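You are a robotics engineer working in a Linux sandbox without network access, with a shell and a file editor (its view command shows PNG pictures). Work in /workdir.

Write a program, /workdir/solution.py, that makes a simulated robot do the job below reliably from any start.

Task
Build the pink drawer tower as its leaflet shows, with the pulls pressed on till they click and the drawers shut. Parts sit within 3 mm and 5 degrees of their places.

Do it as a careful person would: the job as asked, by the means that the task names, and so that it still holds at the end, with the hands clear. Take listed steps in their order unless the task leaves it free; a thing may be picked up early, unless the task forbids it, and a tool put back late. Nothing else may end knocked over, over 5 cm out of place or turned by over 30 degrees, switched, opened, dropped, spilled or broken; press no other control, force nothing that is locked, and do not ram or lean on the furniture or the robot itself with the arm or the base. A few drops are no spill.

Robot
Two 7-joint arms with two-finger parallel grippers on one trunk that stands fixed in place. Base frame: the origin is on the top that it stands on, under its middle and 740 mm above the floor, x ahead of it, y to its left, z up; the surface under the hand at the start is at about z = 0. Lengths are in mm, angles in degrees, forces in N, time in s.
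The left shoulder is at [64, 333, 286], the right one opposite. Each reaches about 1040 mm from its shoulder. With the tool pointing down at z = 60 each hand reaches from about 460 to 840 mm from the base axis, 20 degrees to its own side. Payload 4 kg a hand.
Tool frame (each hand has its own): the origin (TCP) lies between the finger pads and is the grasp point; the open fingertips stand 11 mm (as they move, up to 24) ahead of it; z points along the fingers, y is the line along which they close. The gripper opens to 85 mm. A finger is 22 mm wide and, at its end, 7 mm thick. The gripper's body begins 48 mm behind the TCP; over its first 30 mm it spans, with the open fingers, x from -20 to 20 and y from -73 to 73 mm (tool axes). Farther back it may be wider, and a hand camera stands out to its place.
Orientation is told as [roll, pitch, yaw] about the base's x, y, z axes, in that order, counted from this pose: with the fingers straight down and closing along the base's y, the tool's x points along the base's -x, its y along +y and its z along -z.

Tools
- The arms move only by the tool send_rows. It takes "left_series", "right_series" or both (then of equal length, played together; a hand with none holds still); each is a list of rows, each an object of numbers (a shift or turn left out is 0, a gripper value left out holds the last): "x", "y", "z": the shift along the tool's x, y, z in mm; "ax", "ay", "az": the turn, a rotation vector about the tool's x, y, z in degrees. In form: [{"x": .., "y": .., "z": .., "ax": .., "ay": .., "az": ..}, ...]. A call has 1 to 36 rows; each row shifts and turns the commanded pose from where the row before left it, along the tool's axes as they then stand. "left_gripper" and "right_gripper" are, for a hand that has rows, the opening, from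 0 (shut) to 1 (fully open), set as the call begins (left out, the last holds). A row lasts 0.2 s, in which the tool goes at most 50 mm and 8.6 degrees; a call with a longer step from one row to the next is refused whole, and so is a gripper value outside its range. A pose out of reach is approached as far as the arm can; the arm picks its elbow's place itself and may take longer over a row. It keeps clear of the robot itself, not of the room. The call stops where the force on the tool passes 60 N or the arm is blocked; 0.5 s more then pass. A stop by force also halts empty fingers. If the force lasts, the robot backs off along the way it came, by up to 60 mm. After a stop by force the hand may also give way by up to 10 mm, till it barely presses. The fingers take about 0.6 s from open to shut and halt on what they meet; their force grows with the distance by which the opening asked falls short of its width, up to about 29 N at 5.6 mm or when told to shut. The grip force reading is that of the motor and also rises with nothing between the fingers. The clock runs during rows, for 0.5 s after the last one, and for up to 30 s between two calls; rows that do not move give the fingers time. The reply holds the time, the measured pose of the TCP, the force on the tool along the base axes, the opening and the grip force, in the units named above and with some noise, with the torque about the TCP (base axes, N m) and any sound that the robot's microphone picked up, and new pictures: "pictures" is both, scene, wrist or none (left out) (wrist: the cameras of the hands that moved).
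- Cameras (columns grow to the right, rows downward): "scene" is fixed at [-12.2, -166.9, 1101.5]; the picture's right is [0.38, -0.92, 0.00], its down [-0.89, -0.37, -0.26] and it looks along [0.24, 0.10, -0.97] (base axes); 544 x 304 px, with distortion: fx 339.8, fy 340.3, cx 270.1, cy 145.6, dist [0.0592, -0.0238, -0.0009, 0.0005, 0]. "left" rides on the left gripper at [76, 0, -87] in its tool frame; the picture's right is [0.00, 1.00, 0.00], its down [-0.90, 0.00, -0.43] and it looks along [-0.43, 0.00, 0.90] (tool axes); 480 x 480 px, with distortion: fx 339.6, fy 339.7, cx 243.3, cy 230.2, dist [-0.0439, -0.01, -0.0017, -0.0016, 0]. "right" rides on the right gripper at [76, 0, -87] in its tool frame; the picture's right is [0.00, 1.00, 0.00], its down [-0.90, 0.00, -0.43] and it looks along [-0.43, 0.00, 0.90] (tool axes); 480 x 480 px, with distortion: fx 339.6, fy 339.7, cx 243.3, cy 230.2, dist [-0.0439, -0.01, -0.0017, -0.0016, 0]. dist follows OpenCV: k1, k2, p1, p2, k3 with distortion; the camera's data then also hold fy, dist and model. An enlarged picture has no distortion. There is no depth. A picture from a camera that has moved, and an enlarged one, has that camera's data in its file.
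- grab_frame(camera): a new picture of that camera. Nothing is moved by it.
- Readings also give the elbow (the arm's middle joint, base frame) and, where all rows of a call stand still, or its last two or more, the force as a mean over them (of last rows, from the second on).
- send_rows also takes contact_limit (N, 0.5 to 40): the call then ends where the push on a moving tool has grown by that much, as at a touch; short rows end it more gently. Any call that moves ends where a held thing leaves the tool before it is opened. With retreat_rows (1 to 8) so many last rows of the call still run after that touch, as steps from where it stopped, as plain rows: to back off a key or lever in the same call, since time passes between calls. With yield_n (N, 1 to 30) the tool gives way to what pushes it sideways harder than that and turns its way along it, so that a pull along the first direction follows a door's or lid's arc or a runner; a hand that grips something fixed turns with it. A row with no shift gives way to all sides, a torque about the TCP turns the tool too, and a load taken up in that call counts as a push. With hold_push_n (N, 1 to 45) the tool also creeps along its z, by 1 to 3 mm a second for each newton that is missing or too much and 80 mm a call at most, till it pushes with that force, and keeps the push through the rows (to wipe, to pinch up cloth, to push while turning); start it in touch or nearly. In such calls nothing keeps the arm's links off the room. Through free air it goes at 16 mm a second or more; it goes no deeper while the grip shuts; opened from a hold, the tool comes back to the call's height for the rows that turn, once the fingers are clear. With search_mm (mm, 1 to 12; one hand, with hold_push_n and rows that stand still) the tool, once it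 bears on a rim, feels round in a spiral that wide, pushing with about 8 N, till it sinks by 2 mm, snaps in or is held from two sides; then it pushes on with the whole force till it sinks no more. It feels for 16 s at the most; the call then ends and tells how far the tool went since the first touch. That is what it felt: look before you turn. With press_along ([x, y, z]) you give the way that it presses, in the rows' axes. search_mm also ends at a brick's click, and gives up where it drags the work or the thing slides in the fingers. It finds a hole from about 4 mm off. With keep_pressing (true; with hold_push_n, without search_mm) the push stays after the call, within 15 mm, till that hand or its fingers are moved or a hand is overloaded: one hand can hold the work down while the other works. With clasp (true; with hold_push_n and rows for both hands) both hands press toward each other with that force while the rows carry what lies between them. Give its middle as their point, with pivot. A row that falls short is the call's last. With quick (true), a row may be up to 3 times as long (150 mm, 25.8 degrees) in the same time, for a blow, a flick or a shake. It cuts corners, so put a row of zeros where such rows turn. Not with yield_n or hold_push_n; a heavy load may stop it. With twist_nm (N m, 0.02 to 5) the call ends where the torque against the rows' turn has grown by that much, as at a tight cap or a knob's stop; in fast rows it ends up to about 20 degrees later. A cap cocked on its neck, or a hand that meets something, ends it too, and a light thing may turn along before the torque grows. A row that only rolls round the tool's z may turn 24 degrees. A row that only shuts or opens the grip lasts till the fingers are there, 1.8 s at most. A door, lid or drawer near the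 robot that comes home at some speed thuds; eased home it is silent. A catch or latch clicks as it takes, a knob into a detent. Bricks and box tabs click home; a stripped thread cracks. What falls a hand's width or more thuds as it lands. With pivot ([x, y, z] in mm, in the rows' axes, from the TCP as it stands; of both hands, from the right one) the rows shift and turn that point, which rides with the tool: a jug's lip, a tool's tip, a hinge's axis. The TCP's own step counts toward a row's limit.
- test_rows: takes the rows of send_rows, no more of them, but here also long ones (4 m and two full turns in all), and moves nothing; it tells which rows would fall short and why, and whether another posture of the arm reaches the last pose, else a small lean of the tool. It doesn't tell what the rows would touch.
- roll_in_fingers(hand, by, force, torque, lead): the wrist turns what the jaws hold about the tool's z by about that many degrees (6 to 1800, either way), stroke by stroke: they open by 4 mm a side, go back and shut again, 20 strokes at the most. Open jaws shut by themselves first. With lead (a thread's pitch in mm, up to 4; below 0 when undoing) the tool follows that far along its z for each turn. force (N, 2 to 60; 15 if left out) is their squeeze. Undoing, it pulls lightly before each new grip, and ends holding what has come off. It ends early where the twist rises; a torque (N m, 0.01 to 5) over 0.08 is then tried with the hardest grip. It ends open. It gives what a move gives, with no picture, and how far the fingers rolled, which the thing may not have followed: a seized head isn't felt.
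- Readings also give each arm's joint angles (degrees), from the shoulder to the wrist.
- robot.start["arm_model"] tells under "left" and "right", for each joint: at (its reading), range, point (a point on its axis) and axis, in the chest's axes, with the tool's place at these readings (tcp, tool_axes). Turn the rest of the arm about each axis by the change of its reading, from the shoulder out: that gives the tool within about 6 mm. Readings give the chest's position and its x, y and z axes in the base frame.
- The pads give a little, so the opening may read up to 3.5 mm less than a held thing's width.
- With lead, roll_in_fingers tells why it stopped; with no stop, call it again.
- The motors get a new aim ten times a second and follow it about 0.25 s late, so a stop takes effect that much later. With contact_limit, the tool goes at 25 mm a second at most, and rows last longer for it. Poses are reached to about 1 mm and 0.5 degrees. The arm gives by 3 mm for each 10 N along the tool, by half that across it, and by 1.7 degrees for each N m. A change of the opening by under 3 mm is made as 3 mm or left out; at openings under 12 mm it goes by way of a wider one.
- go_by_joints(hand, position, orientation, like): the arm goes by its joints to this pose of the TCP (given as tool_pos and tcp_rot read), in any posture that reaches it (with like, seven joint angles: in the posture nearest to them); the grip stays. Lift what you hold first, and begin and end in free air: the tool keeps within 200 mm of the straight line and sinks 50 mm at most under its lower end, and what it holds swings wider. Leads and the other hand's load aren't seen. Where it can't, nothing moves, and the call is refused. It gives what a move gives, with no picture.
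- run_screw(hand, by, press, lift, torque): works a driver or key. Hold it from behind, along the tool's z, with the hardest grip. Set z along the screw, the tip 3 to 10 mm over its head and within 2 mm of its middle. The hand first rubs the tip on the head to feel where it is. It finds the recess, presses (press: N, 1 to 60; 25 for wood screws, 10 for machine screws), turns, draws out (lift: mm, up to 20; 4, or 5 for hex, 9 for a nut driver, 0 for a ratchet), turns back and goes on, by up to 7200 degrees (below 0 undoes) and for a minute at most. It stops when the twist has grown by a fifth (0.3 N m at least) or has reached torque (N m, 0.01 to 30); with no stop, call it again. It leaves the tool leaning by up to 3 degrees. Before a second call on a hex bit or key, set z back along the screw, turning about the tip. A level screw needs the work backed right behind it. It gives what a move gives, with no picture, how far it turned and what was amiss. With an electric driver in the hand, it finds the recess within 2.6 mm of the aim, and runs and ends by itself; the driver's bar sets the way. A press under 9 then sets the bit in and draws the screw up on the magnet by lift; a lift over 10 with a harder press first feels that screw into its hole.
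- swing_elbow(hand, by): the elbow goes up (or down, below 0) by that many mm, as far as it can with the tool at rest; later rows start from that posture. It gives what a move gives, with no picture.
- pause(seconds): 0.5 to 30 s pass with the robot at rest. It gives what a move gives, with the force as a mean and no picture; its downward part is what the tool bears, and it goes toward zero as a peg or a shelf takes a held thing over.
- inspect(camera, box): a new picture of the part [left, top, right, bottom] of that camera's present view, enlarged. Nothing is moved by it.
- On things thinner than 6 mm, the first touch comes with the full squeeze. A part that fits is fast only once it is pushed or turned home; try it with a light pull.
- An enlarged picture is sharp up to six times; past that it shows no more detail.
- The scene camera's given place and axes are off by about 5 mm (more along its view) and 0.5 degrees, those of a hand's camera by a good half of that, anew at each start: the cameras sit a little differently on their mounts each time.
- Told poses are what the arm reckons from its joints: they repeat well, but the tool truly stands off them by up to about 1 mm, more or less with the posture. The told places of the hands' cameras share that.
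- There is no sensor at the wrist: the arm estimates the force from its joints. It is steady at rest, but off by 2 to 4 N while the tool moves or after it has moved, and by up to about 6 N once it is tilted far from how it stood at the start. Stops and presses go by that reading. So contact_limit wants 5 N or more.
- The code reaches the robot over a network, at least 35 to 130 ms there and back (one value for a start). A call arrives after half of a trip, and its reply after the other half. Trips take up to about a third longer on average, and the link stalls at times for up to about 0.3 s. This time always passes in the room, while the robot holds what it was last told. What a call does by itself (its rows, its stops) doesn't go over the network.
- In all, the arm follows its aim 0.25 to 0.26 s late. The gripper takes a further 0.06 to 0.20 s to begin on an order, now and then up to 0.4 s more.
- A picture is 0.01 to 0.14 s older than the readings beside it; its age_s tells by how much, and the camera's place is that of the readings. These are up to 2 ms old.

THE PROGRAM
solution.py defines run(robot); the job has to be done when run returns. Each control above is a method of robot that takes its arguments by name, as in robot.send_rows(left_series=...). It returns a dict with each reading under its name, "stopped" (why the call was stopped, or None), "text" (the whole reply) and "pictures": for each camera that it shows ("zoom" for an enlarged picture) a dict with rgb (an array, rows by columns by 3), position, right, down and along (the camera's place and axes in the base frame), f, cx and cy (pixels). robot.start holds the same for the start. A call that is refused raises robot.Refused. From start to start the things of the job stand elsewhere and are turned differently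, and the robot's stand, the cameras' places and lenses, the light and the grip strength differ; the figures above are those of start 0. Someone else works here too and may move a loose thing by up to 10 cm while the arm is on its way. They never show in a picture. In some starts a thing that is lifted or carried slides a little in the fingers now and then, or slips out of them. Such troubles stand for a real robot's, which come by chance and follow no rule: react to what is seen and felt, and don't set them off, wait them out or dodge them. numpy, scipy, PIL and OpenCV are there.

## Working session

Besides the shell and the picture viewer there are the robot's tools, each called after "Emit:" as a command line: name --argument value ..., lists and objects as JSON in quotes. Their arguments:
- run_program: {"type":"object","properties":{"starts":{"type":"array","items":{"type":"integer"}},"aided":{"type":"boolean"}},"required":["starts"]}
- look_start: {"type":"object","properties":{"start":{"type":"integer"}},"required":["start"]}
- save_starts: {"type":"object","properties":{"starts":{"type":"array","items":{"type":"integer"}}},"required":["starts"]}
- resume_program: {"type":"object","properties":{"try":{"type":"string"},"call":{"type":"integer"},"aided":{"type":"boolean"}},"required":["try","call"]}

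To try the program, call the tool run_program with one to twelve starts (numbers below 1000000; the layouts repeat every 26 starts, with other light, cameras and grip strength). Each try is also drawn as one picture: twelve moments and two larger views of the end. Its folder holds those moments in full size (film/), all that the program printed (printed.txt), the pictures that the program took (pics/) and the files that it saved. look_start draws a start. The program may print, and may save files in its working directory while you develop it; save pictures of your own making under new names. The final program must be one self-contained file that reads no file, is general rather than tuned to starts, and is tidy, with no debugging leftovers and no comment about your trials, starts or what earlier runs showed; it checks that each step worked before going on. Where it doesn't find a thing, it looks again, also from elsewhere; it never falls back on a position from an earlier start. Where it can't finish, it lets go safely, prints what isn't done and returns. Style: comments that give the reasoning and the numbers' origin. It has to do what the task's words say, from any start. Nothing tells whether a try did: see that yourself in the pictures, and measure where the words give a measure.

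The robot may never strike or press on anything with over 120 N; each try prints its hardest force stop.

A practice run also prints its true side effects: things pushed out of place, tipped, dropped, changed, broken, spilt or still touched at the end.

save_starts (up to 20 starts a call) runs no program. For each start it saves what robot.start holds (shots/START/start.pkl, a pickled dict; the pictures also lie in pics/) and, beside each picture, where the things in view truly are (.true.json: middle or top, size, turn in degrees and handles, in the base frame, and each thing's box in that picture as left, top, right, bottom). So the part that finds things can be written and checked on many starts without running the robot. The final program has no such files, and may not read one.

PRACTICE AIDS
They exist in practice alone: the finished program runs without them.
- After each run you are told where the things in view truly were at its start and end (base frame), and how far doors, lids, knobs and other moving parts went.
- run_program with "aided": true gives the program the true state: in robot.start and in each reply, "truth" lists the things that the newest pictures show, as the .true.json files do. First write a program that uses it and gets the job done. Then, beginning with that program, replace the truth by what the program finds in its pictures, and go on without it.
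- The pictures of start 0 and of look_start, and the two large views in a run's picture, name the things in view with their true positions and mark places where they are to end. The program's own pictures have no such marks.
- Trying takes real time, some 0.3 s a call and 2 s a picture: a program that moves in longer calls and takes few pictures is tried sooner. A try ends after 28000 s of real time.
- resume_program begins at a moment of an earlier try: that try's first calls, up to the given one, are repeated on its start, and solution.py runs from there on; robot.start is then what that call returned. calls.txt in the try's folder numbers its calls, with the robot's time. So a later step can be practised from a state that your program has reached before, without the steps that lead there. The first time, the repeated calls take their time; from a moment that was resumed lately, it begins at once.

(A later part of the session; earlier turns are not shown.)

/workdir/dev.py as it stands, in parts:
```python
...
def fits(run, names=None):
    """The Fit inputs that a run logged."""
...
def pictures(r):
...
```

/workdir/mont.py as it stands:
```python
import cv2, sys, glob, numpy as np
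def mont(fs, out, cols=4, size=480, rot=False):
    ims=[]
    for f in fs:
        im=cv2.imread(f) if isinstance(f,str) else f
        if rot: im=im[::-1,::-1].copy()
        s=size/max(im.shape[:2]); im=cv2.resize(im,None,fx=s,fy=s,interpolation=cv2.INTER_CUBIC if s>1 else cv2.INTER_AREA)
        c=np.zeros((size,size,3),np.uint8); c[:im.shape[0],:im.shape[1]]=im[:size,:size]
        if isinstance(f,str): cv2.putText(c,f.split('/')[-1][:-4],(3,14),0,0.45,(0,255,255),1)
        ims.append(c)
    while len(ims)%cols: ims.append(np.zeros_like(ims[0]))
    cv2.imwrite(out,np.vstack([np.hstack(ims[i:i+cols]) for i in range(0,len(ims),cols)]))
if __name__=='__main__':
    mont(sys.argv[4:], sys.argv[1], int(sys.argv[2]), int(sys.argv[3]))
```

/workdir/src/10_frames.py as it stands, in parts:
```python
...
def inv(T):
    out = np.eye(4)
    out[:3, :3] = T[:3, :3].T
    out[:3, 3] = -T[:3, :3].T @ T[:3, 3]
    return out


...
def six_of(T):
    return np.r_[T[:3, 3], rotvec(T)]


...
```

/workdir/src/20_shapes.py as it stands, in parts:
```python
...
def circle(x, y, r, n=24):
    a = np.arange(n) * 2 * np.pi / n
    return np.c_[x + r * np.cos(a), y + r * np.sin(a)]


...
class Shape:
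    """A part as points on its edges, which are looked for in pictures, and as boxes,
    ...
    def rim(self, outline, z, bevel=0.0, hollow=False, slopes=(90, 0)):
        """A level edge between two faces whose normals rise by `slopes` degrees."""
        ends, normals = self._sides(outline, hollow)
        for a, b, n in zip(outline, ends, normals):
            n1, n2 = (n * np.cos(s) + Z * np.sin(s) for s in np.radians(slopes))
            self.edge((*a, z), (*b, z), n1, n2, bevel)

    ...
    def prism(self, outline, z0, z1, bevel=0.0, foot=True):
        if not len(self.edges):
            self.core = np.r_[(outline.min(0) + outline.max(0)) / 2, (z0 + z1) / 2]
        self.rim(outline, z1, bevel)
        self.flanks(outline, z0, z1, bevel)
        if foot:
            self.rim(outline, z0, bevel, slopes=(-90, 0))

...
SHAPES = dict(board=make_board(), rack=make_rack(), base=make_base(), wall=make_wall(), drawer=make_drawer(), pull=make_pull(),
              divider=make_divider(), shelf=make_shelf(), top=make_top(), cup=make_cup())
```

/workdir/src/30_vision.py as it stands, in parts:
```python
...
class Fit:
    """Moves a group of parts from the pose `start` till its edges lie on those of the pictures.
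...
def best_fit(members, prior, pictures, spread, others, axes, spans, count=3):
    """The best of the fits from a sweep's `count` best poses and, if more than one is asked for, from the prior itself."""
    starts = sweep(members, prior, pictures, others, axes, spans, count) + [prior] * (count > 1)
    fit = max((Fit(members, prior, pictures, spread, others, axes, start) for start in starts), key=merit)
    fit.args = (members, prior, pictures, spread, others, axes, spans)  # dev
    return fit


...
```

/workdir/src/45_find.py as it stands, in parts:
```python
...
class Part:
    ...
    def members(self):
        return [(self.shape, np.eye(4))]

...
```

View /workdir/runs/032_start161/film.png

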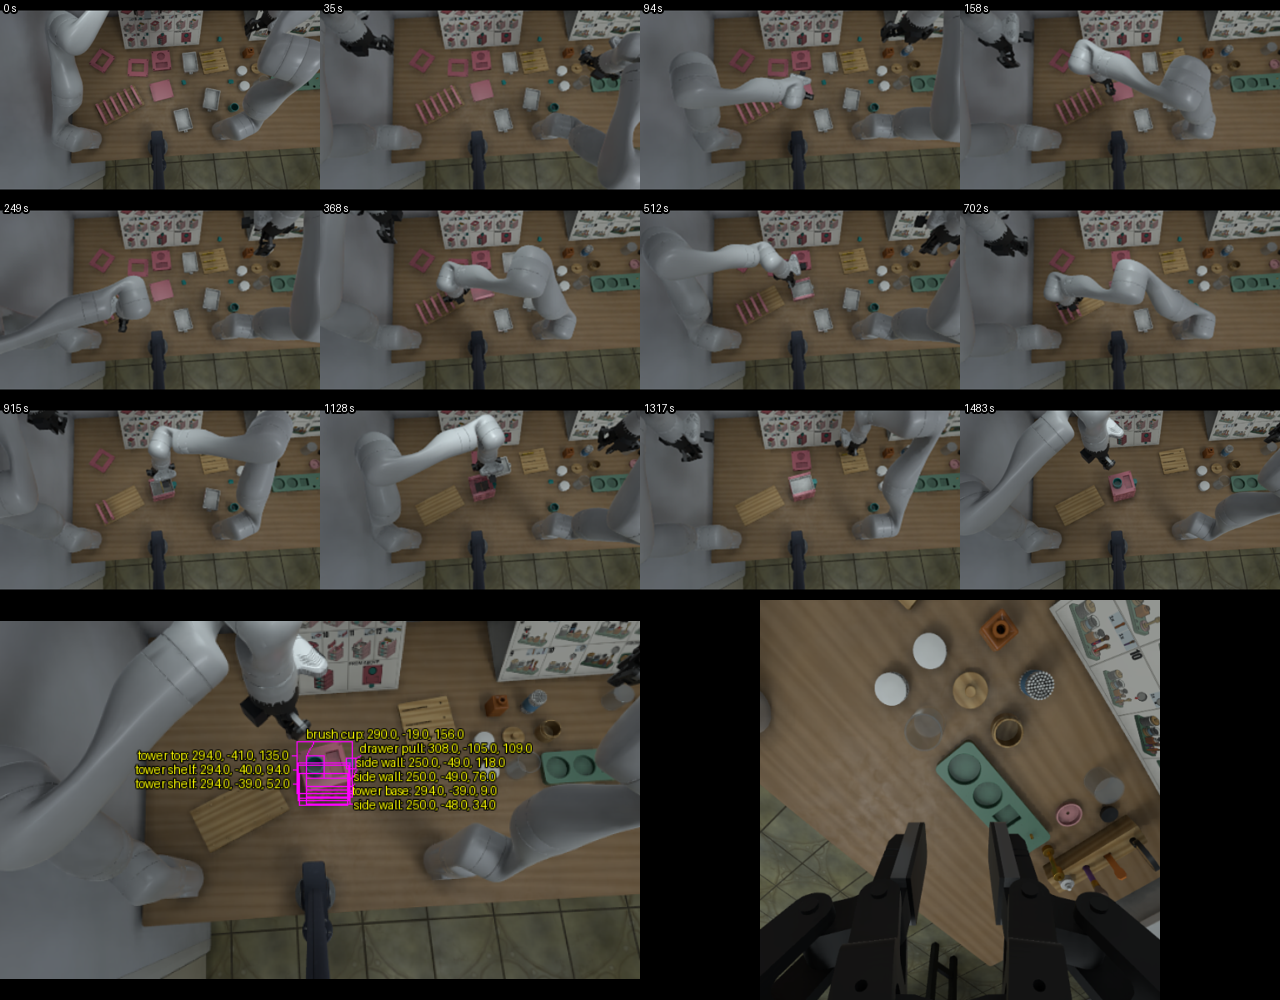

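```bash
cd /workdir && grep -h "CHECK cup" runs/03*/log.txt runs/029*/log.txt runs/028*/log.txt | cut -c14-; grep -h -B3 "CHECK cup" runs/032_start167/log.txt | cut -c1-150; python3 mont.py tmp/m.png 3 640 runs/032_start167/f*check_cup0.jpg runs/032_start161/f*check_cup0.jpg
```

```text
    CHECK cup [-0.19  1.25 -1.22 -0.53 -0.27  0.08]
    CHECK cup [-0.64  0.65 -1.04 -0.05  0.17  0.01]
    CHECK cup [-0.17  0.81 -0.6   0.57 -0.34 -0.07]
    CHECK cup [-0.35  0.04 -0.79 -0.23 -0.08  0.02]
    CHECK cup [ 0.21 -0.97 -0.22 -0.23 -0.17  0.07]
    CHECK cup [ 0.35  0.2  -2.22  0.42 -0.01  0.02]
    CHECK cup [-1.35  0.59  0.53  0.38 -0.45  0.01]
    CHECK cup [-0.73 -0.48 -1.12 -0.02 -0.06  0.02]
    CHECK cup [ 0.3   0.   -1.34  0.75 -1.09  0.14]
    CHECK cup [-1.01 -1.24 -0.36 -0.33  0.98 -0.05]
    CHECK cup [-0.08  0.52 -1.46  0.5  -0.09 -0.15]
    CHECK cup [-0.36 -0.25 -2.83  0.39  0.85 -0.06]
    CHECK cup [-0.47 -0.01 -2.65  0.04 -0.26 -0.  ]
    CHECK cup [-0.96  0.7  -1.6  -0.16  0.37 -0.07]
    CHECK cup [-0.35 -0.01 -1.42 -0.3  -0.76  0.  ]
    CHECK cup [-0.34  0.58 -2.12 -0.08 -0.42  0.09]
    CHECK cup [ 0.36  0.21 -1.97  0.48  0.49 -0.08]
    CHECK cup [ 0.25 -0.42 -0.79 -0.43 -0.36 -0.02]
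    CHECK cup [ 0.29  1.1  -2.32  0.18  0.19 -0.07]
    CHECK cup [ 0.39  1.35 -1.88 -0.15  0.11 -0.15]
    CHECK cup [ 0.81 -0.21 -0.73  0.31  0.4  -0.01]
[1177  1568]   fit f147 tower match 0.47 seen 513 doubt [0.24 0.18 0.4  0.22 0.22 0.25]
[1177  1568]     tower moved [ 0.58 -0.63 -0.02  0.01  0.13 -0.2 ]
[1178  1568]   fit f148 check_cup match 0.52 seen 195 doubt [1.11 0.77 1.03 0.88 1.03 2.99]
[1178  1568]     CHECK cup [-0.36 -0.25 -2.83  0.39  0.85 -0.06]
--
[1182  1580]   fit f149 tower match 0.63 seen 607 doubt [0.12 0.12 0.35 0.24 0.24 0.16]
[1182  1580]     tower moved [-1.7  -0.04  0.04  0.14 -0.09  0.18]
[1182  1580]   fit f150 check_cup match 0.68 seen 158 doubt [1.41 1.41 1.11 1.76 1.76 3.  ]
[1182  1580]     CHECK cup [-0.47 -0.01 -2.65  0.04 -0.26 -0.  ]
```

View /workdir/tmp/m.png

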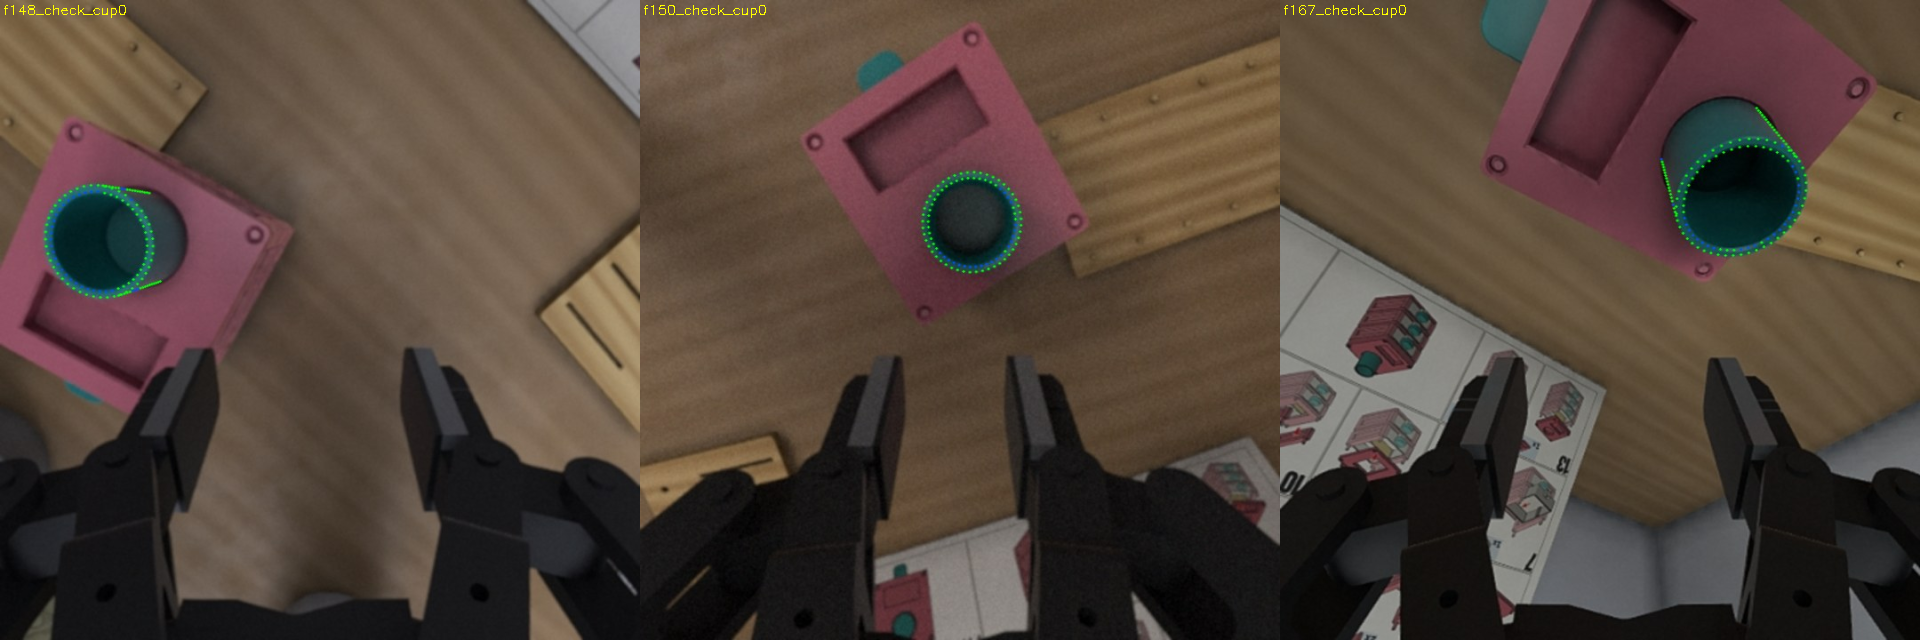

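```bash
cd /workdir && cat > t43.py <<'E'
import sys, glob, numpy as np, dev, solution as S, itertools
from multiprocessing import Pool
def cup(r, wall, bevel, ib):
    s, height = S.Shape('teal'), 48
    s.prism(S.circle(0, 0, r, 48), 0, height, bevel)
    s.rim(S.circle(0, 0, r - wall, 48), height, ib, hollow=True)
    s.boxes = S.SHAPES['cup'].boxes
    return s
VAR = [(21, 2.5, .5, .5), (21, 2, .5, .5), (21, 2, .3, .3), (21, 1.6, .3, .3), (20.8, 2, .3, .3), (20.8, 1.6, .3, .3), (20.8, 2, .5, .5), (21, 2, .8, .3), (21, 2.5, .8, .3), (20.6, 2, .3, .3)]
def one(run):
    out = []
    for r in dev.fits(run, ('check_cup', 'hand_cup', 'see_cup')):
        pics = dev.pictures(r); row = []
        for v in VAR:
            a = S.Fit([(cup(*v), np.eye(4))], r.prior, pics, r.spread, r.others, r.axes, r.pose)
            row.append((a.match, (a.pose - r.prior)[2, 3]))
        out.append((r.name, row))
    return out
if __name__ == '__main__':
    runs = [d.split('/')[1] for p in sys.argv[1:] for d in sorted(glob.glob(f'runs/{p}*/fits.pkl'))]
    with Pool(2) as pool:
        rows = sum(pool.map(one, runs), [])
    for name in ('check_cup', 'hand_cup', 'see_cup'):
        a = np.array([r for n, r in rows if n == name]); print(name, len(a))
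        for k, v in enumerate(VAR): print('  ', v, 'match %.3f z %.2f sd %.2f' % (a[:, k, 0].mean(), a[:, k, 1].mean(), a[:, k, 1].std()))
E
time python3 t43.py 032 030 029
```

```text
check_cup 18
   (21, 2.5, 0.5, 0.5) match 0.538 z -1.30 sd 0.83
   (21, 2, 0.5, 0.5) match 0.505 z -1.57 sd 0.55
   (21, 2, 0.3, 0.3) match 0.520 z -1.64 sd 0.59
   (21, 1.6, 0.3, 0.3) match 0.471 z -1.90 sd 0.37
   (20.8, 2, 0.3, 0.3) match 0.489 z -0.77 sd 0.53
   (20.8, 1.6, 0.3, 0.3) match 0.441 z -1.09 sd 0.36
   (20.8, 2, 0.5, 0.5) match 0.480 z -0.72 sd 0.50
   (21, 2, 0.8, 0.3) match 0.482 z -1.40 sd 0.46
   (21, 2.5, 0.8, 0.3) match 0.520 z -1.05 sd 0.79
   (20.6, 2, 0.3, 0.3) match 0.483 z 0.10 sd 0.59
hand_cup 35
   (21, 2.5, 0.5, 0.5) match 0.508 z 0.93 sd 2.02
   (21, 2, 0.5, 0.5) match 0.552 z 0.88 sd 2.10
   (21, 2, 0.3, 0.3) match 0.547 z 0.77 sd 2.09
   (21, 1.6, 0.3, 0.3) match 0.509 z 0.42 sd 2.15
   (20.8, 2, 0.3, 0.3) match 0.532 z 1.29 sd 2.02
   (20.8, 1.6, 0.3, 0.3) match 0.499 z 0.91 sd 2.15
   (20.8, 2, 0.5, 0.5) match 0.535 z 1.38 sd 2.00
   (21, 2, 0.8, 0.3) match 0.564 z 1.08 sd 2.09
   (21, 2.5, 0.8, 0.3) match 0.506 z 1.23 sd 2.03
   (20.6, 2, 0.3, 0.3) match 0.509 z 1.68 sd 1.96
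see_cup 31
   (21, 2.5, 0.5, 0.5) match 0.481 z -0.34 sd 0.78
   (21, 2, 0.5, 0.5) match 0.527 z -0.55 sd 0.73
   (21, 2, 0.3, 0.3) match 0.530 z -0.62 sd 0.75
   (21, 1.6, 0.3, 0.3) match 0.427 z -0.66 sd 0.72
   (20.8, 2, 0.3, 0.3) match 0.519 z -0.04 sd 0.83
   (20.8, 1.6, 0.3, 0.3) match 0.435 z -0.31 sd 0.73
   (20.8, 2, 0.5, 0.5) match 0.513 z 0.05 sd 0.81
   (21, 2, 0.8, 0.3) match 0.530 z -0.35 sd 0.75
   (21, 2.5, 0.8, 0.3) match 0.484 z -0.15 sd 0.81
   (20.6, 2, 0.3, 0.3) match 0.451 z 0.38 sd 0.85
real	0m37.958s
user	1m5.963s
sys	0m0.424s
```

```bash
cd /workdir && sed -i 's/^VAR = .*/VAR = [(21, 2.5, .5, .5), (20.8, 2.2, .5, .5), (20.8, 2.2, .3, .3), (20.9, 2.2, .5, .5), (20.9, 2.2, .5, .3), (20.9, 2.3, .5, .5), (20.8, 2.4, .3, .3), (20.9, 2.2, .8, .5), (20.9, 2.3, .5, .9)]/' t43.py && python3 t43.py 032 030 029
```

```text
check_cup 18
   (21, 2.5, 0.5, 0.5) match 0.538 z -1.30 sd 0.83
   (20.8, 2.2, 0.5, 0.5) match 0.501 z -0.55 sd 0.62
   (20.8, 2.2, 0.3, 0.3) match 0.505 z -0.64 sd 0.64
   (20.9, 2.2, 0.5, 0.5) match 0.502 z -0.96 sd 0.65
   (20.9, 2.2, 0.5, 0.3) match 0.505 z -0.94 sd 0.65
   (20.9, 2.3, 0.5, 0.5) match 0.509 z -0.92 sd 0.68
   (20.8, 2.4, 0.3, 0.3) match 0.521 z -0.66 sd 0.66
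   (20.9, 2.2, 0.8, 0.5) match 0.495 z -0.82 sd 0.59
   (20.9, 2.3, 0.5, 0.9) match 0.501 z -1.02 sd 0.63
hand_cup 35
   (21, 2.5, 0.5, 0.5) match 0.508 z 0.93 sd 2.02
   (20.8, 2.2, 0.5, 0.5) match 0.519 z 1.46 sd 1.98
   (20.8, 2.2, 0.3, 0.3) match 0.508 z 1.31 sd 2.01
   (20.9, 2.2, 0.5, 0.5) match 0.529 z 1.25 sd 2.03
   (20.9, 2.2, 0.5, 0.3) match 0.529 z 1.25 sd 2.04
   (20.9, 2.3, 0.5, 0.5) match 0.518 z 1.24 sd 2.03
   (20.8, 2.4, 0.3, 0.3) match 0.490 z 1.25 sd 2.02
   (20.9, 2.2, 0.8, 0.5) match 0.547 z 1.44 sd 1.97
   (20.9, 2.3, 0.5, 0.9) match 0.515 z 1.24 sd 2.03
see_cup 31
   (21, 2.5, 0.5, 0.5) match 0.481 z -0.34 sd 0.78
   (20.8, 2.2, 0.5, 0.5) match 0.490 z 0.16 sd 0.84
   (20.8, 2.2, 0.3, 0.3) match 0.487 z 0.03 sd 0.86
   (20.9, 2.2, 0.5, 0.5) match 0.519 z -0.06 sd 0.83
   (20.9, 2.2, 0.5, 0.3) match 0.514 z -0.05 sd 0.83
   (20.9, 2.3, 0.5, 0.5) match 0.501 z -0.05 sd 0.83
   (20.8, 2.4, 0.3, 0.3) match 0.463 z -0.07 sd 0.86
   (20.9, 2.2, 0.8, 0.5) match 0.520 z 0.12 sd 0.83
   (20.9, 2.3, 0.5, 0.9) match 0.511 z -0.05 sd 0.81
```

```bash
cd /workdir && sed -n '/checkpoint 10 /,/checkpoint 11 /p' runs/032_start164/log.txt | grep -v ' \. ' | cut -c1-170 | head -12; python3 mont.py tmp/m.png 3 640 runs/032_start164/f071*.jpg runs/032_start164/f081*.jpg runs/032_start164/f084*.jpg runs/032_start161/f024*.jpg runs/032_start161/f028*.jpg runs/032_start161/f038*.jpg
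```

```text
[ 618   790] === checkpoint 10 at call 378
[ 619   790] PLAN pull [ 624. -351.    7.] right width 26.0 cost 3.5 leans 0 30 
[ 620   790]     lookout [-105.   17.   70.] 1.93
[ 625   800]   fit f070 see_pull match 0.56 seen 116 doubt [0.25 0.14 0.52 0.2  0.2  0.83]
[ 625   800]     merits [36, -15, -7, -11, -2, -12, -9, -15] moved [-0.9  0.3 -0.4  0.   0.4  0.7]
[ 631   816]     lookout [  0. -44.  34.] 0.66
[ 637   822]   fit f071 hand_pull match 0.28 seen 96 doubt [0.6  0.34 0.99 0.93 1.42 0.9 ]
[ 637   822]     slid [-0.35 -0.43 -0.28  0.14 -0.32 -0.18]
[ 637   822] SETBACK the pull does not lie in the fingers as it should
[ 638   822]     lookout [80. -6. 25.] 1.03
[ 641   826]   fit f072 tower match 0.54 seen 319 doubt [0.18 0.43 0.52 0.22 0.18 0.14]
[ 641   826]     tower moved [-1.56  2.58 -0.38  0.03  0.07  0.28]
```

View /workdir/tmp/m.png

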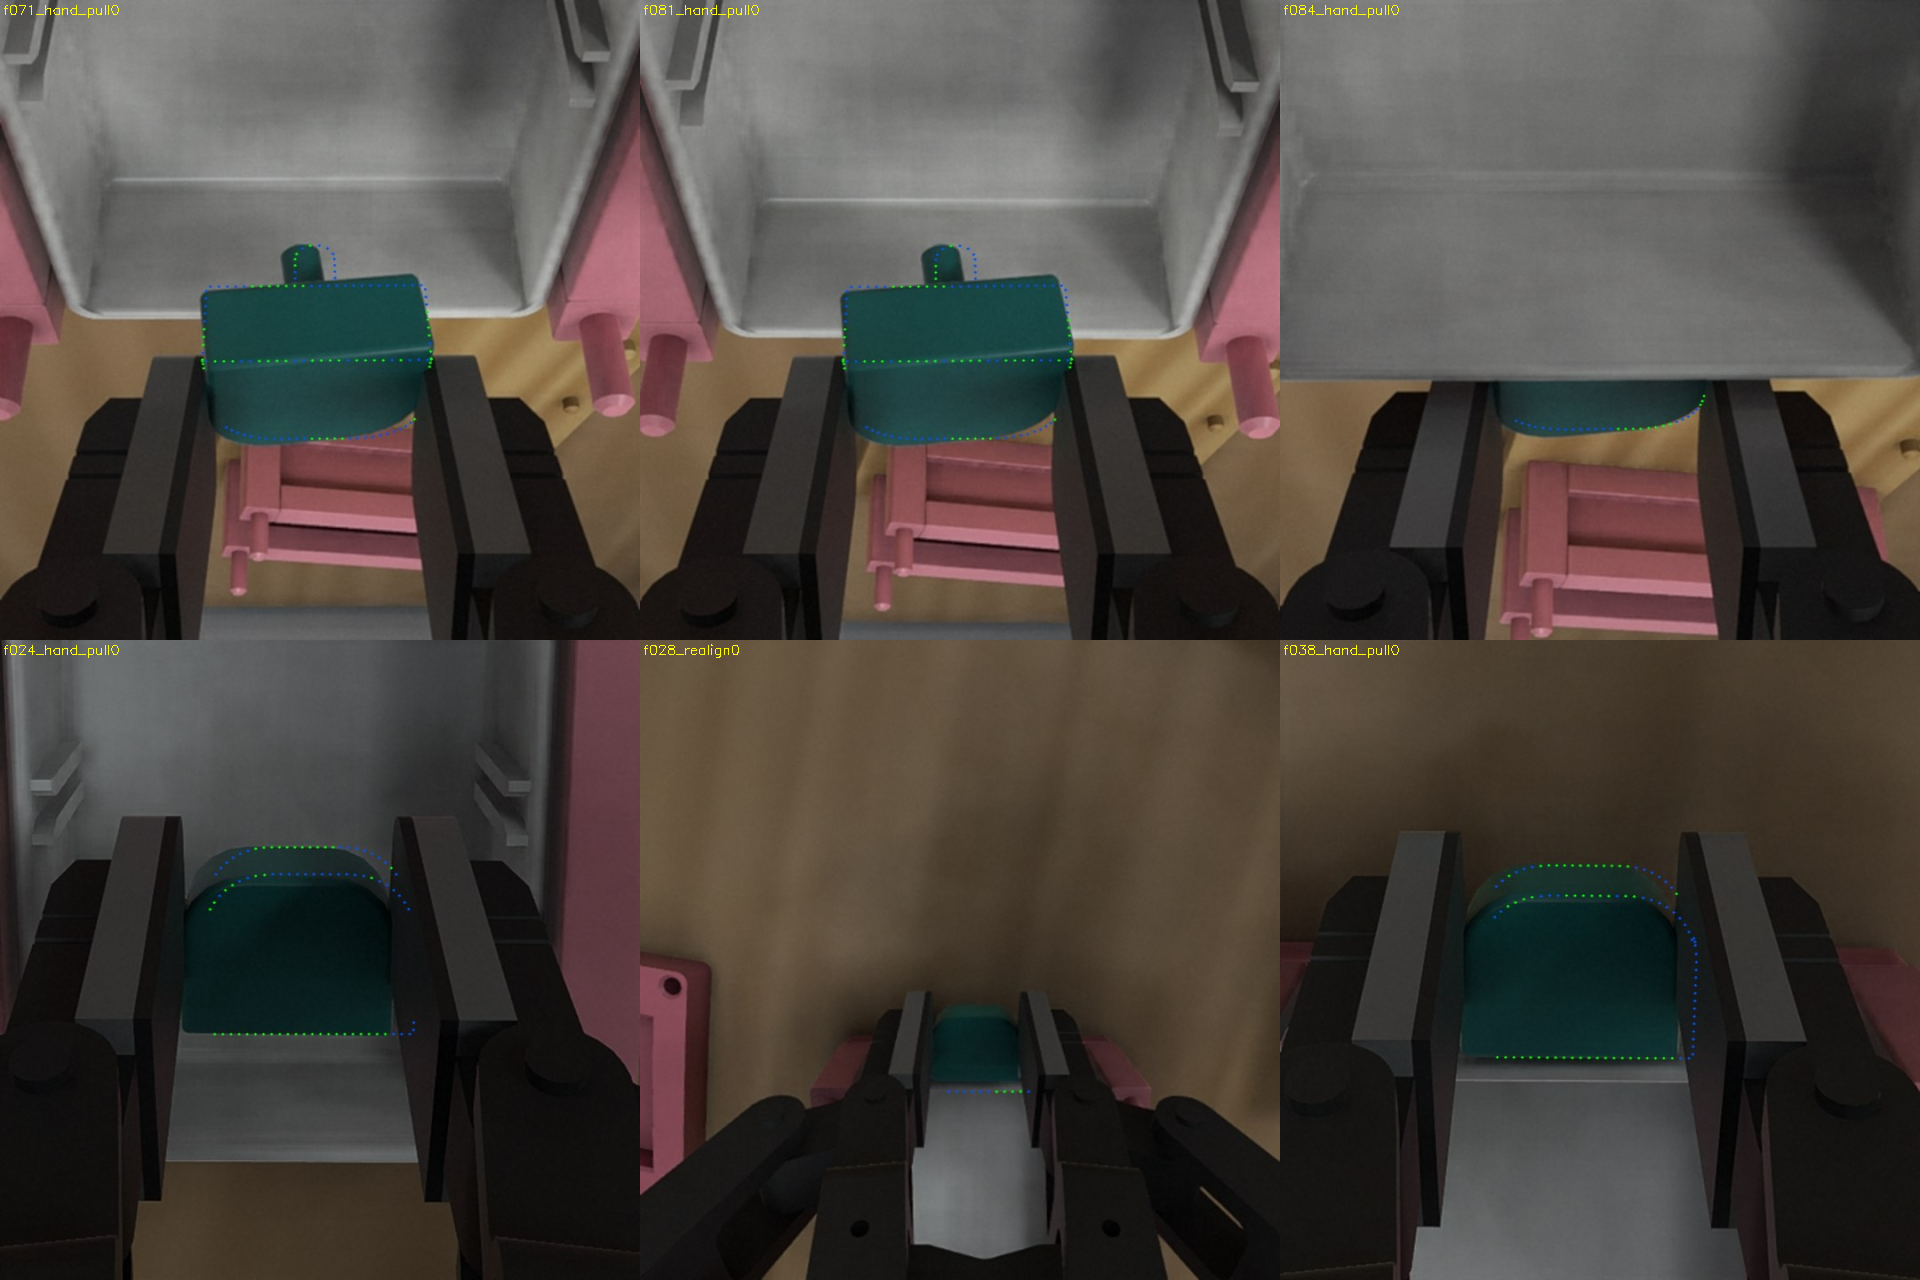

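```bash
cd /workdir && grep -E "PLAN|slid|mount" runs/032_start161/log.txt | cut -c14-130 | head -50; cat src/65_survey.py
```

```text
  mount [-5.72  1.71 -1.62  0.29  0.28  0.29] plate [294.61 -41.45  -0.03  -0.03  -0.02  10.43] 0.7
  mount [ 3.53  0.93  4.07  0.22 -0.21  0.18] plate [292.81 -39.82  -0.25  -0.04   0.02  10.79] 0.7
PLAN wall [271.  96.  32.] right width 12 cost 0.18 leans 0 0 
    slid [-0.24  0.4  -0.84 -0.03  0.27 -0.05]
    slid [-0.35 -0.28  0.22 -0.03  0.1  -0.06]
PLAN wall [255. 130.  32.] right width 12 cost 0.17 leans 0 0 
    slid [-0.56  0.2  -0.74  0.05  0.3  -0.03]
    slid [ 0.07  0.1  -0.14  0.    0.2  -0.06]
PLAN drawer [ 433. -206.   15.] right width 2.8 cost 0.1 leans 0 0 
    slid [-0.25  0.57  0.07 -0.17 -0.22 -0.17]
    slid [-0.2   0.48 -0.24 -0.17 -0.08 -0.09]
PLAN pull [ 328. -162.    7.] left width 26.0 cost 1.79 leans 15 15 
    slid [-0.33 -0.07  4.68 -0.22  0.42  0.27]
    slid [-0.2  -0.13 -0.19  0.   -0.3   0.05]
    slid [ 0.08 -0.05 -0.21 -0.03 -0.15  0.08]
    slid [-0.24 -0.06  0.03 -0.09  0.23  0.15]
    slid [-0.09 -0.59  0.01  0.08  1.72  0.09]
    slid [-1.18 -1.64 -0.03  0.08  3.66  0.16]
    slid [ 0.09 -0.09  0.16 -0.05  0.02  0.03]
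PLAN divider [ 395. -320.   17.] right width 3.0 cost 0.07 leans 0 0 
    slid [-0.43  0.25 -0.15  0.18 -0.35  0.36]
    slid [-0.09  0.02 -0.02  0.26  0.26  0.06]
PLAN shelf [433.  79.   9.] right width 26.5 cost 0.24 leans 0 0 
    slid [-0.51 -0.01  0.15  0.22  0.28 -0.04]
    slid [ 0.07  0.02 -0.07 -0.02  0.45  0.03]
PLAN wall [238. 166.  32.] right width 12 cost 0.02 leans 0 0 
    slid [-0.31  0.35 -0.56  0.08  0.25  0.08]
    slid [ 0.07 -0.15  0.19 -0.    0.06  0.11]
PLAN wall [220. 204.  32.] right width 12 cost 0.17 leans 0 0 
    slid [-0.12  0.36 -0.43  0.06  0.48 -0.17]
    slid [-0.42  0.11  0.05  0.02  0.12 -0.08]
PLAN drawer [ 120. -140.   15.] left width 2.8 cost 0.15 leans 0 0 
    slid [-1.03 -1.12 -0.52  0.15 -0.29  0.59]
    slid [ 0.06 -0.06 -0.03  0.21 -0.52 -0.05]
PLAN pull [ 567. -385.    7.] right width 26.0 cost 1.75 leans 15 15 
    slid [-1.74  0.37  1.45 -0.09  0.32  0.01]
    slid [ 0.24  0.35  0.14 -0.09  0.22 -0.06]
PLAN divider [ 438. -315.   16.] right width 3.0 cost 0.03 leans 0 0 
    slid [-0.51  0.25 -0.19  0.22 -0.29  0.49]
    slid [ 0.   -0.06 -0.06 -0.24  0.16 -0.1 ]
PLAN shelf [488. 277.   8.] left width 26.5 cost 0.32 leans 0 0 
    slid [-1.02 -2.56 -0.53 -0.33  0.25 -0.15]
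    slid [ 0.48 -0.33 -0.09 -0.23  0.23  0.08]
PLAN wall [203. 241.  32.] right width 12 cost 0.17 leans 0 0 
    slid [-0.29  0.24 -0.6  -0.02  0.29  0.17]
    slid [-0.13  0.17  0.26 -0.02  0.09  0.17]
PLAN wall [187. 276.  32.] right width 12 cost 0.12 leans 7 7 
    slid [-0.43  1.   -0.82  0.17  0.16  0.17]
    slid [-0.15 -0.49  0.36 -0.11  0.03 -0.07]
PLAN drawer [ 218. -296.   15.] left width 2.8 cost 0.18 leans 0 0 


# ------------------------------------------------------------------ the first look round


def look_at(arm, points):
    """A picture of these points, enlarged if they fill only part of the view."""
    view = arm.foresee(arm.pose)
    uv = view.project(points)
    least = max(40, 40 * view.f[0] / norm(points.mean(0) - view.pose[:3, 3]))  # over 6 pixels to the mm, bevels blur the edges
    middle, half = (uv.min(0) + uv.max(0)) / 2, max(np.ptp(uv, axis=0).max() / 2 + 10, least)
    if half > 170:
        return arm.snap()
    middle = np.clip(middle, half, arm.sample.size - half - 1)
    return arm.snap(np.r_[middle - half, middle + half])


def around(part, margin=12.0):
    return apply(part.pose, corners(part.shape.bounds + np.outer([-1, 1], [margin, margin, 0])))


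class Scout:
    """Finds the parts and keeps track of them."""

    PITCH, HEIGHT = 170.0, 420.0  # pictures from this height and this far apart show each spot steeply about three times

    def __init__(self, pilot):
        self.pilot, self.world, self.rig = pilot, pilot.world, pilot.rig
        self.nodes = np.array([(x, y, 0) for x in 140 + self.PITCH * np.arange(4) for y in self.PITCH * np.arange(-5, 6)])

    def tour(self, nodes):
        """Pictures of these spots, each arm taking those on its side."""
        pictures = []
        for arm in sorted(self.rig.arms, key=lambda a: a in self.pilot.parked):
            mine = [n for n in nodes if (n[1] > 0) == (arm.chain.shoulder[1] > 0)]
            while mine:
                node = mine.pop(int(np.argmin([norm(n - arm.aim[:3, 3]) for n in mine])))
                if self.world.relief.near_table(node):
                    looker = self.pilot.view([arm], node, self.HEIGHT)
                    looker = looker or self.pilot.view([self.rig.other(arm)], node, self.HEIGHT)
                    if looker:
                        pictures.append(looker.snap())
                        self.world.relief.carve(pictures[-1], self.world.parts)
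        return pictures

    def missing(self):
        return [kind for kind in KIT if sum(p.kind == kind for p in self.world.parts) < KIT[kind]]

    def survey(self):
        """Looks round the hands' first places, then round each part found, and farther out while any is missing."""
        world, start = self.world, self.rig.robot.start
        hints, reach, todo = np.array([arm.pose[:3, 3] * [1, 1, 0] for arm in self.rig.arms]), 260, self.nodes
        overviews = [Picture(start['pictures']['scene'])]
        self.pilot.unfold()
        overviews.append(Picture(self.rig.robot.grab_frame(camera='scene')['pictures']['scene']))
        pictures = [arm.snap() for arm in self.rig.arms]
        for picture in overviews + pictures:
            world.relief.carve(picture, [], 2)
        calibrated = False
        while reach < 700:
            near = norm(todo[:, None] - hints).min(1) < reach
            fresh, todo = self.tour(todo[near]), todo[~near]
            pictures += fresh
            if fresh and not calibrated:
                calibrated = self.calibrate_both(pictures)
            if fresh and calibrated:
                # A part that was first seen at the edge of a picture is measured again from the better views.
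                world.parts = [p for p in world.parts if confirm(p, pictures, 6.0) and p.match > 0.5]
                world.parts += search(self.missing(), pictures, world.parts)
                log('found', collections.Counter(p.kind for p in world.parts))  # dev
            if not fresh and not self.missing():
                break
            hints = np.array([p.middle * [1, 1, 0] for p in world.parts] or hints)
            reach = 150 if fresh else reach + self.PITCH
        for part in world.parts:
            part.pose = fit_resting(part, best_views(pictures, part, 3), world.solids([part])).pose
        world.relief = Relief(self.rig)
        for picture in overviews:
            world.relief.carve(picture, [], 5)
        self.add_holders(pictures)
        for picture in pictures:
            world.relief.carve(picture, [p for p in world.parts if p.kind != 'rack'])
        for part in world.parts:
            world.relief.clear_under(part)
        log_world(world)  # dev

    def add_holders(self, pictures):
        """Notes the wooden rack under each wall that stands in one, and the board round the dividers."""
        world = self.world
        walls, dividers = ([p for p in world.loose if p.kind == kind and np.allclose(p.pose[2], RESTS[kind][0][2], atol=0.7)]
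                           for kind in ('wall', 'divider'))
        racks = [Part('rack', flat(*p.pose[:2, 3], 0, yaw_of(p.pose))) for p in walls]
        noted = [p.middle for p in world.parts if p.kind == 'rack']
        world.parts += [rack for rack in racks if all(norm(rack.middle - middle) >= 4 for middle in noted)]
        boards = [p.solid for p in world.parts if p.kind == 'board']
        if any(all(box_distance(apply(inv(pose), d.pose[None, :3, 3]), boxes) > 0 for pose, boxes in boards) for d in dividers):
            world.parts.append(find_board(dividers, pictures))

    def calibrate_both(self, pictures):
        """Calibrates the hands' cameras on the plates that the pictures show; till then two views may differ by 12 mm."""
        plates = search(['base', 'shelf', 'top'], pictures, [], doubt=14.0)
        if not (plates and all(self.calibrate(arm, plates) for arm in self.rig.arms)):
            return False
        for picture in pictures:
            picture.mount = picture.arm.mount
        return True

    def calibrate(self, arm, plates):
        """Finds how the camera really sits on the hand, from views of one plate with the hand turned four ways."""
        for plate in sorted(plates, key=lambda p: abs(arm.chain.polar(p.pose)[1] - 430) + abs(p.pose[0, 3] - 320))[:3]:
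            pictures, poses = [], []
            while len(poses) < 4 and self.pilot.view([arm], plate.middle, 230, unlike=poses):
                poses.append(arm.pose)
                pictures.append(look_at(arm, around(plate, 15)))
            ways = [[fit_resting(p, [picture], reach=12, play=(6, 0.5), count=2) for picture in pictures]
                    for p in turnings(plate)[::2]]
            fits = [f for f in max(ways, key=lambda way: sum(map(merit, way))) if f.match > 0.45]
            log('calibrate', arm.name, plate.kind, [round(sum(map(merit, t))) for t in ways], [round(float(f.match), 2) for f in fits])  # dev
            if len(fits) >= 3:
                mount, plate.pose = fit_mount(fits)
                for picture in pictures:
                    picture.mount = mount
                proof = fit_resting(plate, pictures, reach=3, play=(0.3, 0.1))
                log('  mount', np.round(six_of(mount), 2), 'plate', np.round(six_of(plate.pose), 2), round(proof.match, 2))  # dev
                if proof.match > 0.5:
                    arm.mount = mount
                    return True
        return False
```

```bash
cd /workdir && cat > t44.py <<'E'
import sys, glob, numpy as np, dev, solution as S, itertools
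from multiprocessing import Pool
def one(run):
    out = []
    for r in dev.fits(run, ('hand_pull', 'hand_cup')):
        pics, m = dev.pictures(r), dev.members(r)
        a = S.Fit(m, r.prior, pics, r.spread, r.others, r.axes, r.pose)
        here = a.pose @ S.inv(r.prior) @ r.axes
        b = S.best_fit(m, a.pose, pics, (1.5, 2, 1.5, 3, 4, 3), r.others, here, {0: (1, 1), 1: (3.5, 0.7), 2: (1, 1), 3: (4, 4), 5: (4, 4)}, 4)
        d = S.six_of(S.inv(here) @ b.pose @ S.inv(a.pose) @ here)
        out.append((run, r.n, r.name, a.match, b.match, b.seen, (b.match - a.match) * np.sqrt(max(b.seen, 20)), b.oddness, d))
    return out
if __name__ == '__main__':
    runs = [d.split('/')[1] for p in sys.argv[1:] for d in sorted(glob.glob(f'runs/{p}*/fits.pkl'))]
    with Pool(2) as pool:
        rows = sum(pool.map(one, runs), [])
    rows.sort(key=lambda r: -r[6]); print(len(rows))
    for r in rows[:40]: print(*r[:3], *['%.2f' % v for v in r[3:8]], np.round(r[8], 1))
E
time python3 t44.py 032 030 029
```

```text
188
032_start164 76 hand_pull 0.24 0.61 95.72 3.58 3.63 [ 0.3  0.6 -0.4  4.6 -1.5 -2.5]
032_start164 71 hand_pull 0.28 0.62 95.77 3.40 3.67 [ 0.4  0.6 -0.2  4.7 -1.8 -2.4]
032_start164 81 hand_pull 0.28 0.62 96.30 3.28 3.69 [ 0.4  0.6 -0.3  4.7 -1.9 -2.4]
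032_start161 24 hand_pull 0.39 0.70 73.20 2.71 2.02 [-0.4 -2.6  0.1 -0.2  1.8  0.8]
032_start161 27 hand_pull 0.40 0.66 72.86 2.22 1.80 [-0.1 -2.6  0.1  0.6  0.1  0.4]
030_start180 86 hand_pull 0.47 0.74 68.67 2.19 0.41 [-0.  -0.   0.1  1.5 -0.3 -1.1]
032_start161 161 hand_cup 0.44 0.59 214.82 2.19 1.89 [ 0.3 -1.2 -1.5 -1.8  0.4  0.6]
032_start161 35 hand_pull 0.44 0.68 72.84 2.06 1.75 [-0.1 -2.6  0.1  0.3  0.2  0.6]
032_start161 29 hand_pull 0.39 0.63 71.83 2.04 1.85 [ 0.1 -2.6 -0.1  0.6  0.1  0.6]
032_start164 124 hand_pull 0.47 0.68 89.67 2.01 0.38 [-0.1  0.  -0.   0.7 -0.1 -1.7]
029_start162 25 hand_pull 0.49 0.72 68.68 1.96 0.35 [-0.2  0.1  0.2 -1.3  0.4  0.9]
029_start173 175 hand_pull 0.36 0.56 87.21 1.86 1.07 [ 0.   0.4  0.   1.9 -0.  -2.3]
032_start161 38 hand_pull 0.37 0.59 71.35 1.81 1.63 [-0.2 -2.3 -0.3  0.6  1.6  0.4]
032_start163 119 hand_pull 0.53 0.72 89.12 1.76 0.56 [ 0.1  0.1  0.1  0.9 -1.  -1.9]
032_start163 123 hand_pull 0.54 0.74 68.01 1.62 0.34 [ 0.1 -0.1  0.1  1.1 -0.6 -1.3]
030_start157 31 hand_pull 0.38 0.58 65.89 1.62 1.37 [ 0.1 -0.3  0.2  2.3 -0.9 -2.4]
030_start159 24 hand_pull 0.34 0.53 69.22 1.56 0.50 [-0.1 -0.2 -0.2  1.6  0.9 -1.1]
030_start159 27 hand_pull 0.41 0.59 70.11 1.50 0.99 [ 0.2 -0.3 -0.7  1.9  1.  -1.4]
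030_start171 24 hand_pull 0.51 0.68 72.84 1.44 0.25 [-0.1 -0.1  0.1  1.2  0.1 -0.9]
032_start156 114 hand_pull 0.38 0.49 100.94 1.19 0.35 [-0.1 -0.  -0.  -0.5 -0.4  1.6]
032_start160 68 hand_pull 0.49 0.61 92.90 1.18 0.26 [ 0.1  0.3 -0.1  1.3  0.1 -0.3]
029_start181 111 hand_pull 0.26 0.38 82.94 1.16 3.95 [-0.4  0.6 -0.2  3.3 -2.5 -4.1]
030_start165 125 hand_pull 0.53 0.70 47.36 1.14 0.96 [-0.2  0.4  0.3 -1.9 -0.1  1.9]
029_start173 140 hand_pull 0.24 0.35 91.83 1.11 0.12 [-0.  -0.   0.1 -0.3  0.1  1. ]
029_start181 115 hand_pull 0.54 0.67 77.18 1.11 0.48 [-0.4 -0.1  0.6  1.   0.3 -0.9]
032_start167 25 hand_pull 0.57 0.70 69.23 1.05 0.34 [-0.4 -0.1  0.6  0.8 -0.2 -0.6]
032_start167 117 hand_pull 0.43 0.56 69.23 1.03 1.24 [-0.7 -0.2  0.8  1.5  1.1 -1.7]
032_start164 84 hand_pull 0.35 0.55 25.08 1.01 0.88 [-0.4 -0.6 -0.3  1.6 -0.4 -1.8]
032_start164 127 hand_pull 0.60 0.72 66.36 0.99 0.13 [ 0.  -0.2 -0.   0.7 -0.  -0.7]
030_start157 27 hand_pull 0.59 0.72 47.21 0.92 0.38 [-0.3 -0.   0.6  0.7 -0.7 -0.8]
029_start178 28 hand_pull 0.65 0.81 30.43 0.92 0.13 [-0.  -0.3  0.  -0.9 -0.1  0.4]
032_start160 71 hand_pull 0.57 0.70 46.76 0.89 0.15 [-0.   0.2  0.1  1.1  0.1 -0.2]
030_start165 127 hand_pull 0.54 0.66 47.64 0.84 0.54 [-0.1  0.3  0.1 -1.4 -0.   1.4]
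029_start178 25 hand_pull 0.58 0.67 97.27 0.84 0.30 [ 0.2 -0.4 -0.2 -0.6 -0.3  1.3]
032_start163 126 hand_pull 0.54 0.63 67.01 0.77 0.13 [ 0.2 -0.  -0.3  0.5  0.3 -0.6]
030_start166 27 hand_pull 0.62 0.71 70.27 0.73 0.10 [-0.2  0.1  0.2 -0.6  0.4  0.3]
030_start171 112 hand_pull 0.52 0.60 68.36 0.71 0.51 [-0.2  1.3  0.3 -0.1 -0.4 -0.2]
029_start173 186 hand_pull 0.54 0.62 90.27 0.71 0.31 [-0.1  0.7  0.3  0.3  0.1 -1.1]
030_start165 25 hand_pull 0.63 0.72 66.41 0.70 0.09 [-0.1  0.1  0.2 -0.7 -0.   0.5]
032_start161 131 hand_pull 0.60 0.67 91.90 0.69 0.20 [ 0.2 -0.  -0.3 -1.1  0.  -0.1]
real	0m25.361s
user	0m48.851s
sys	0m0.283s
```

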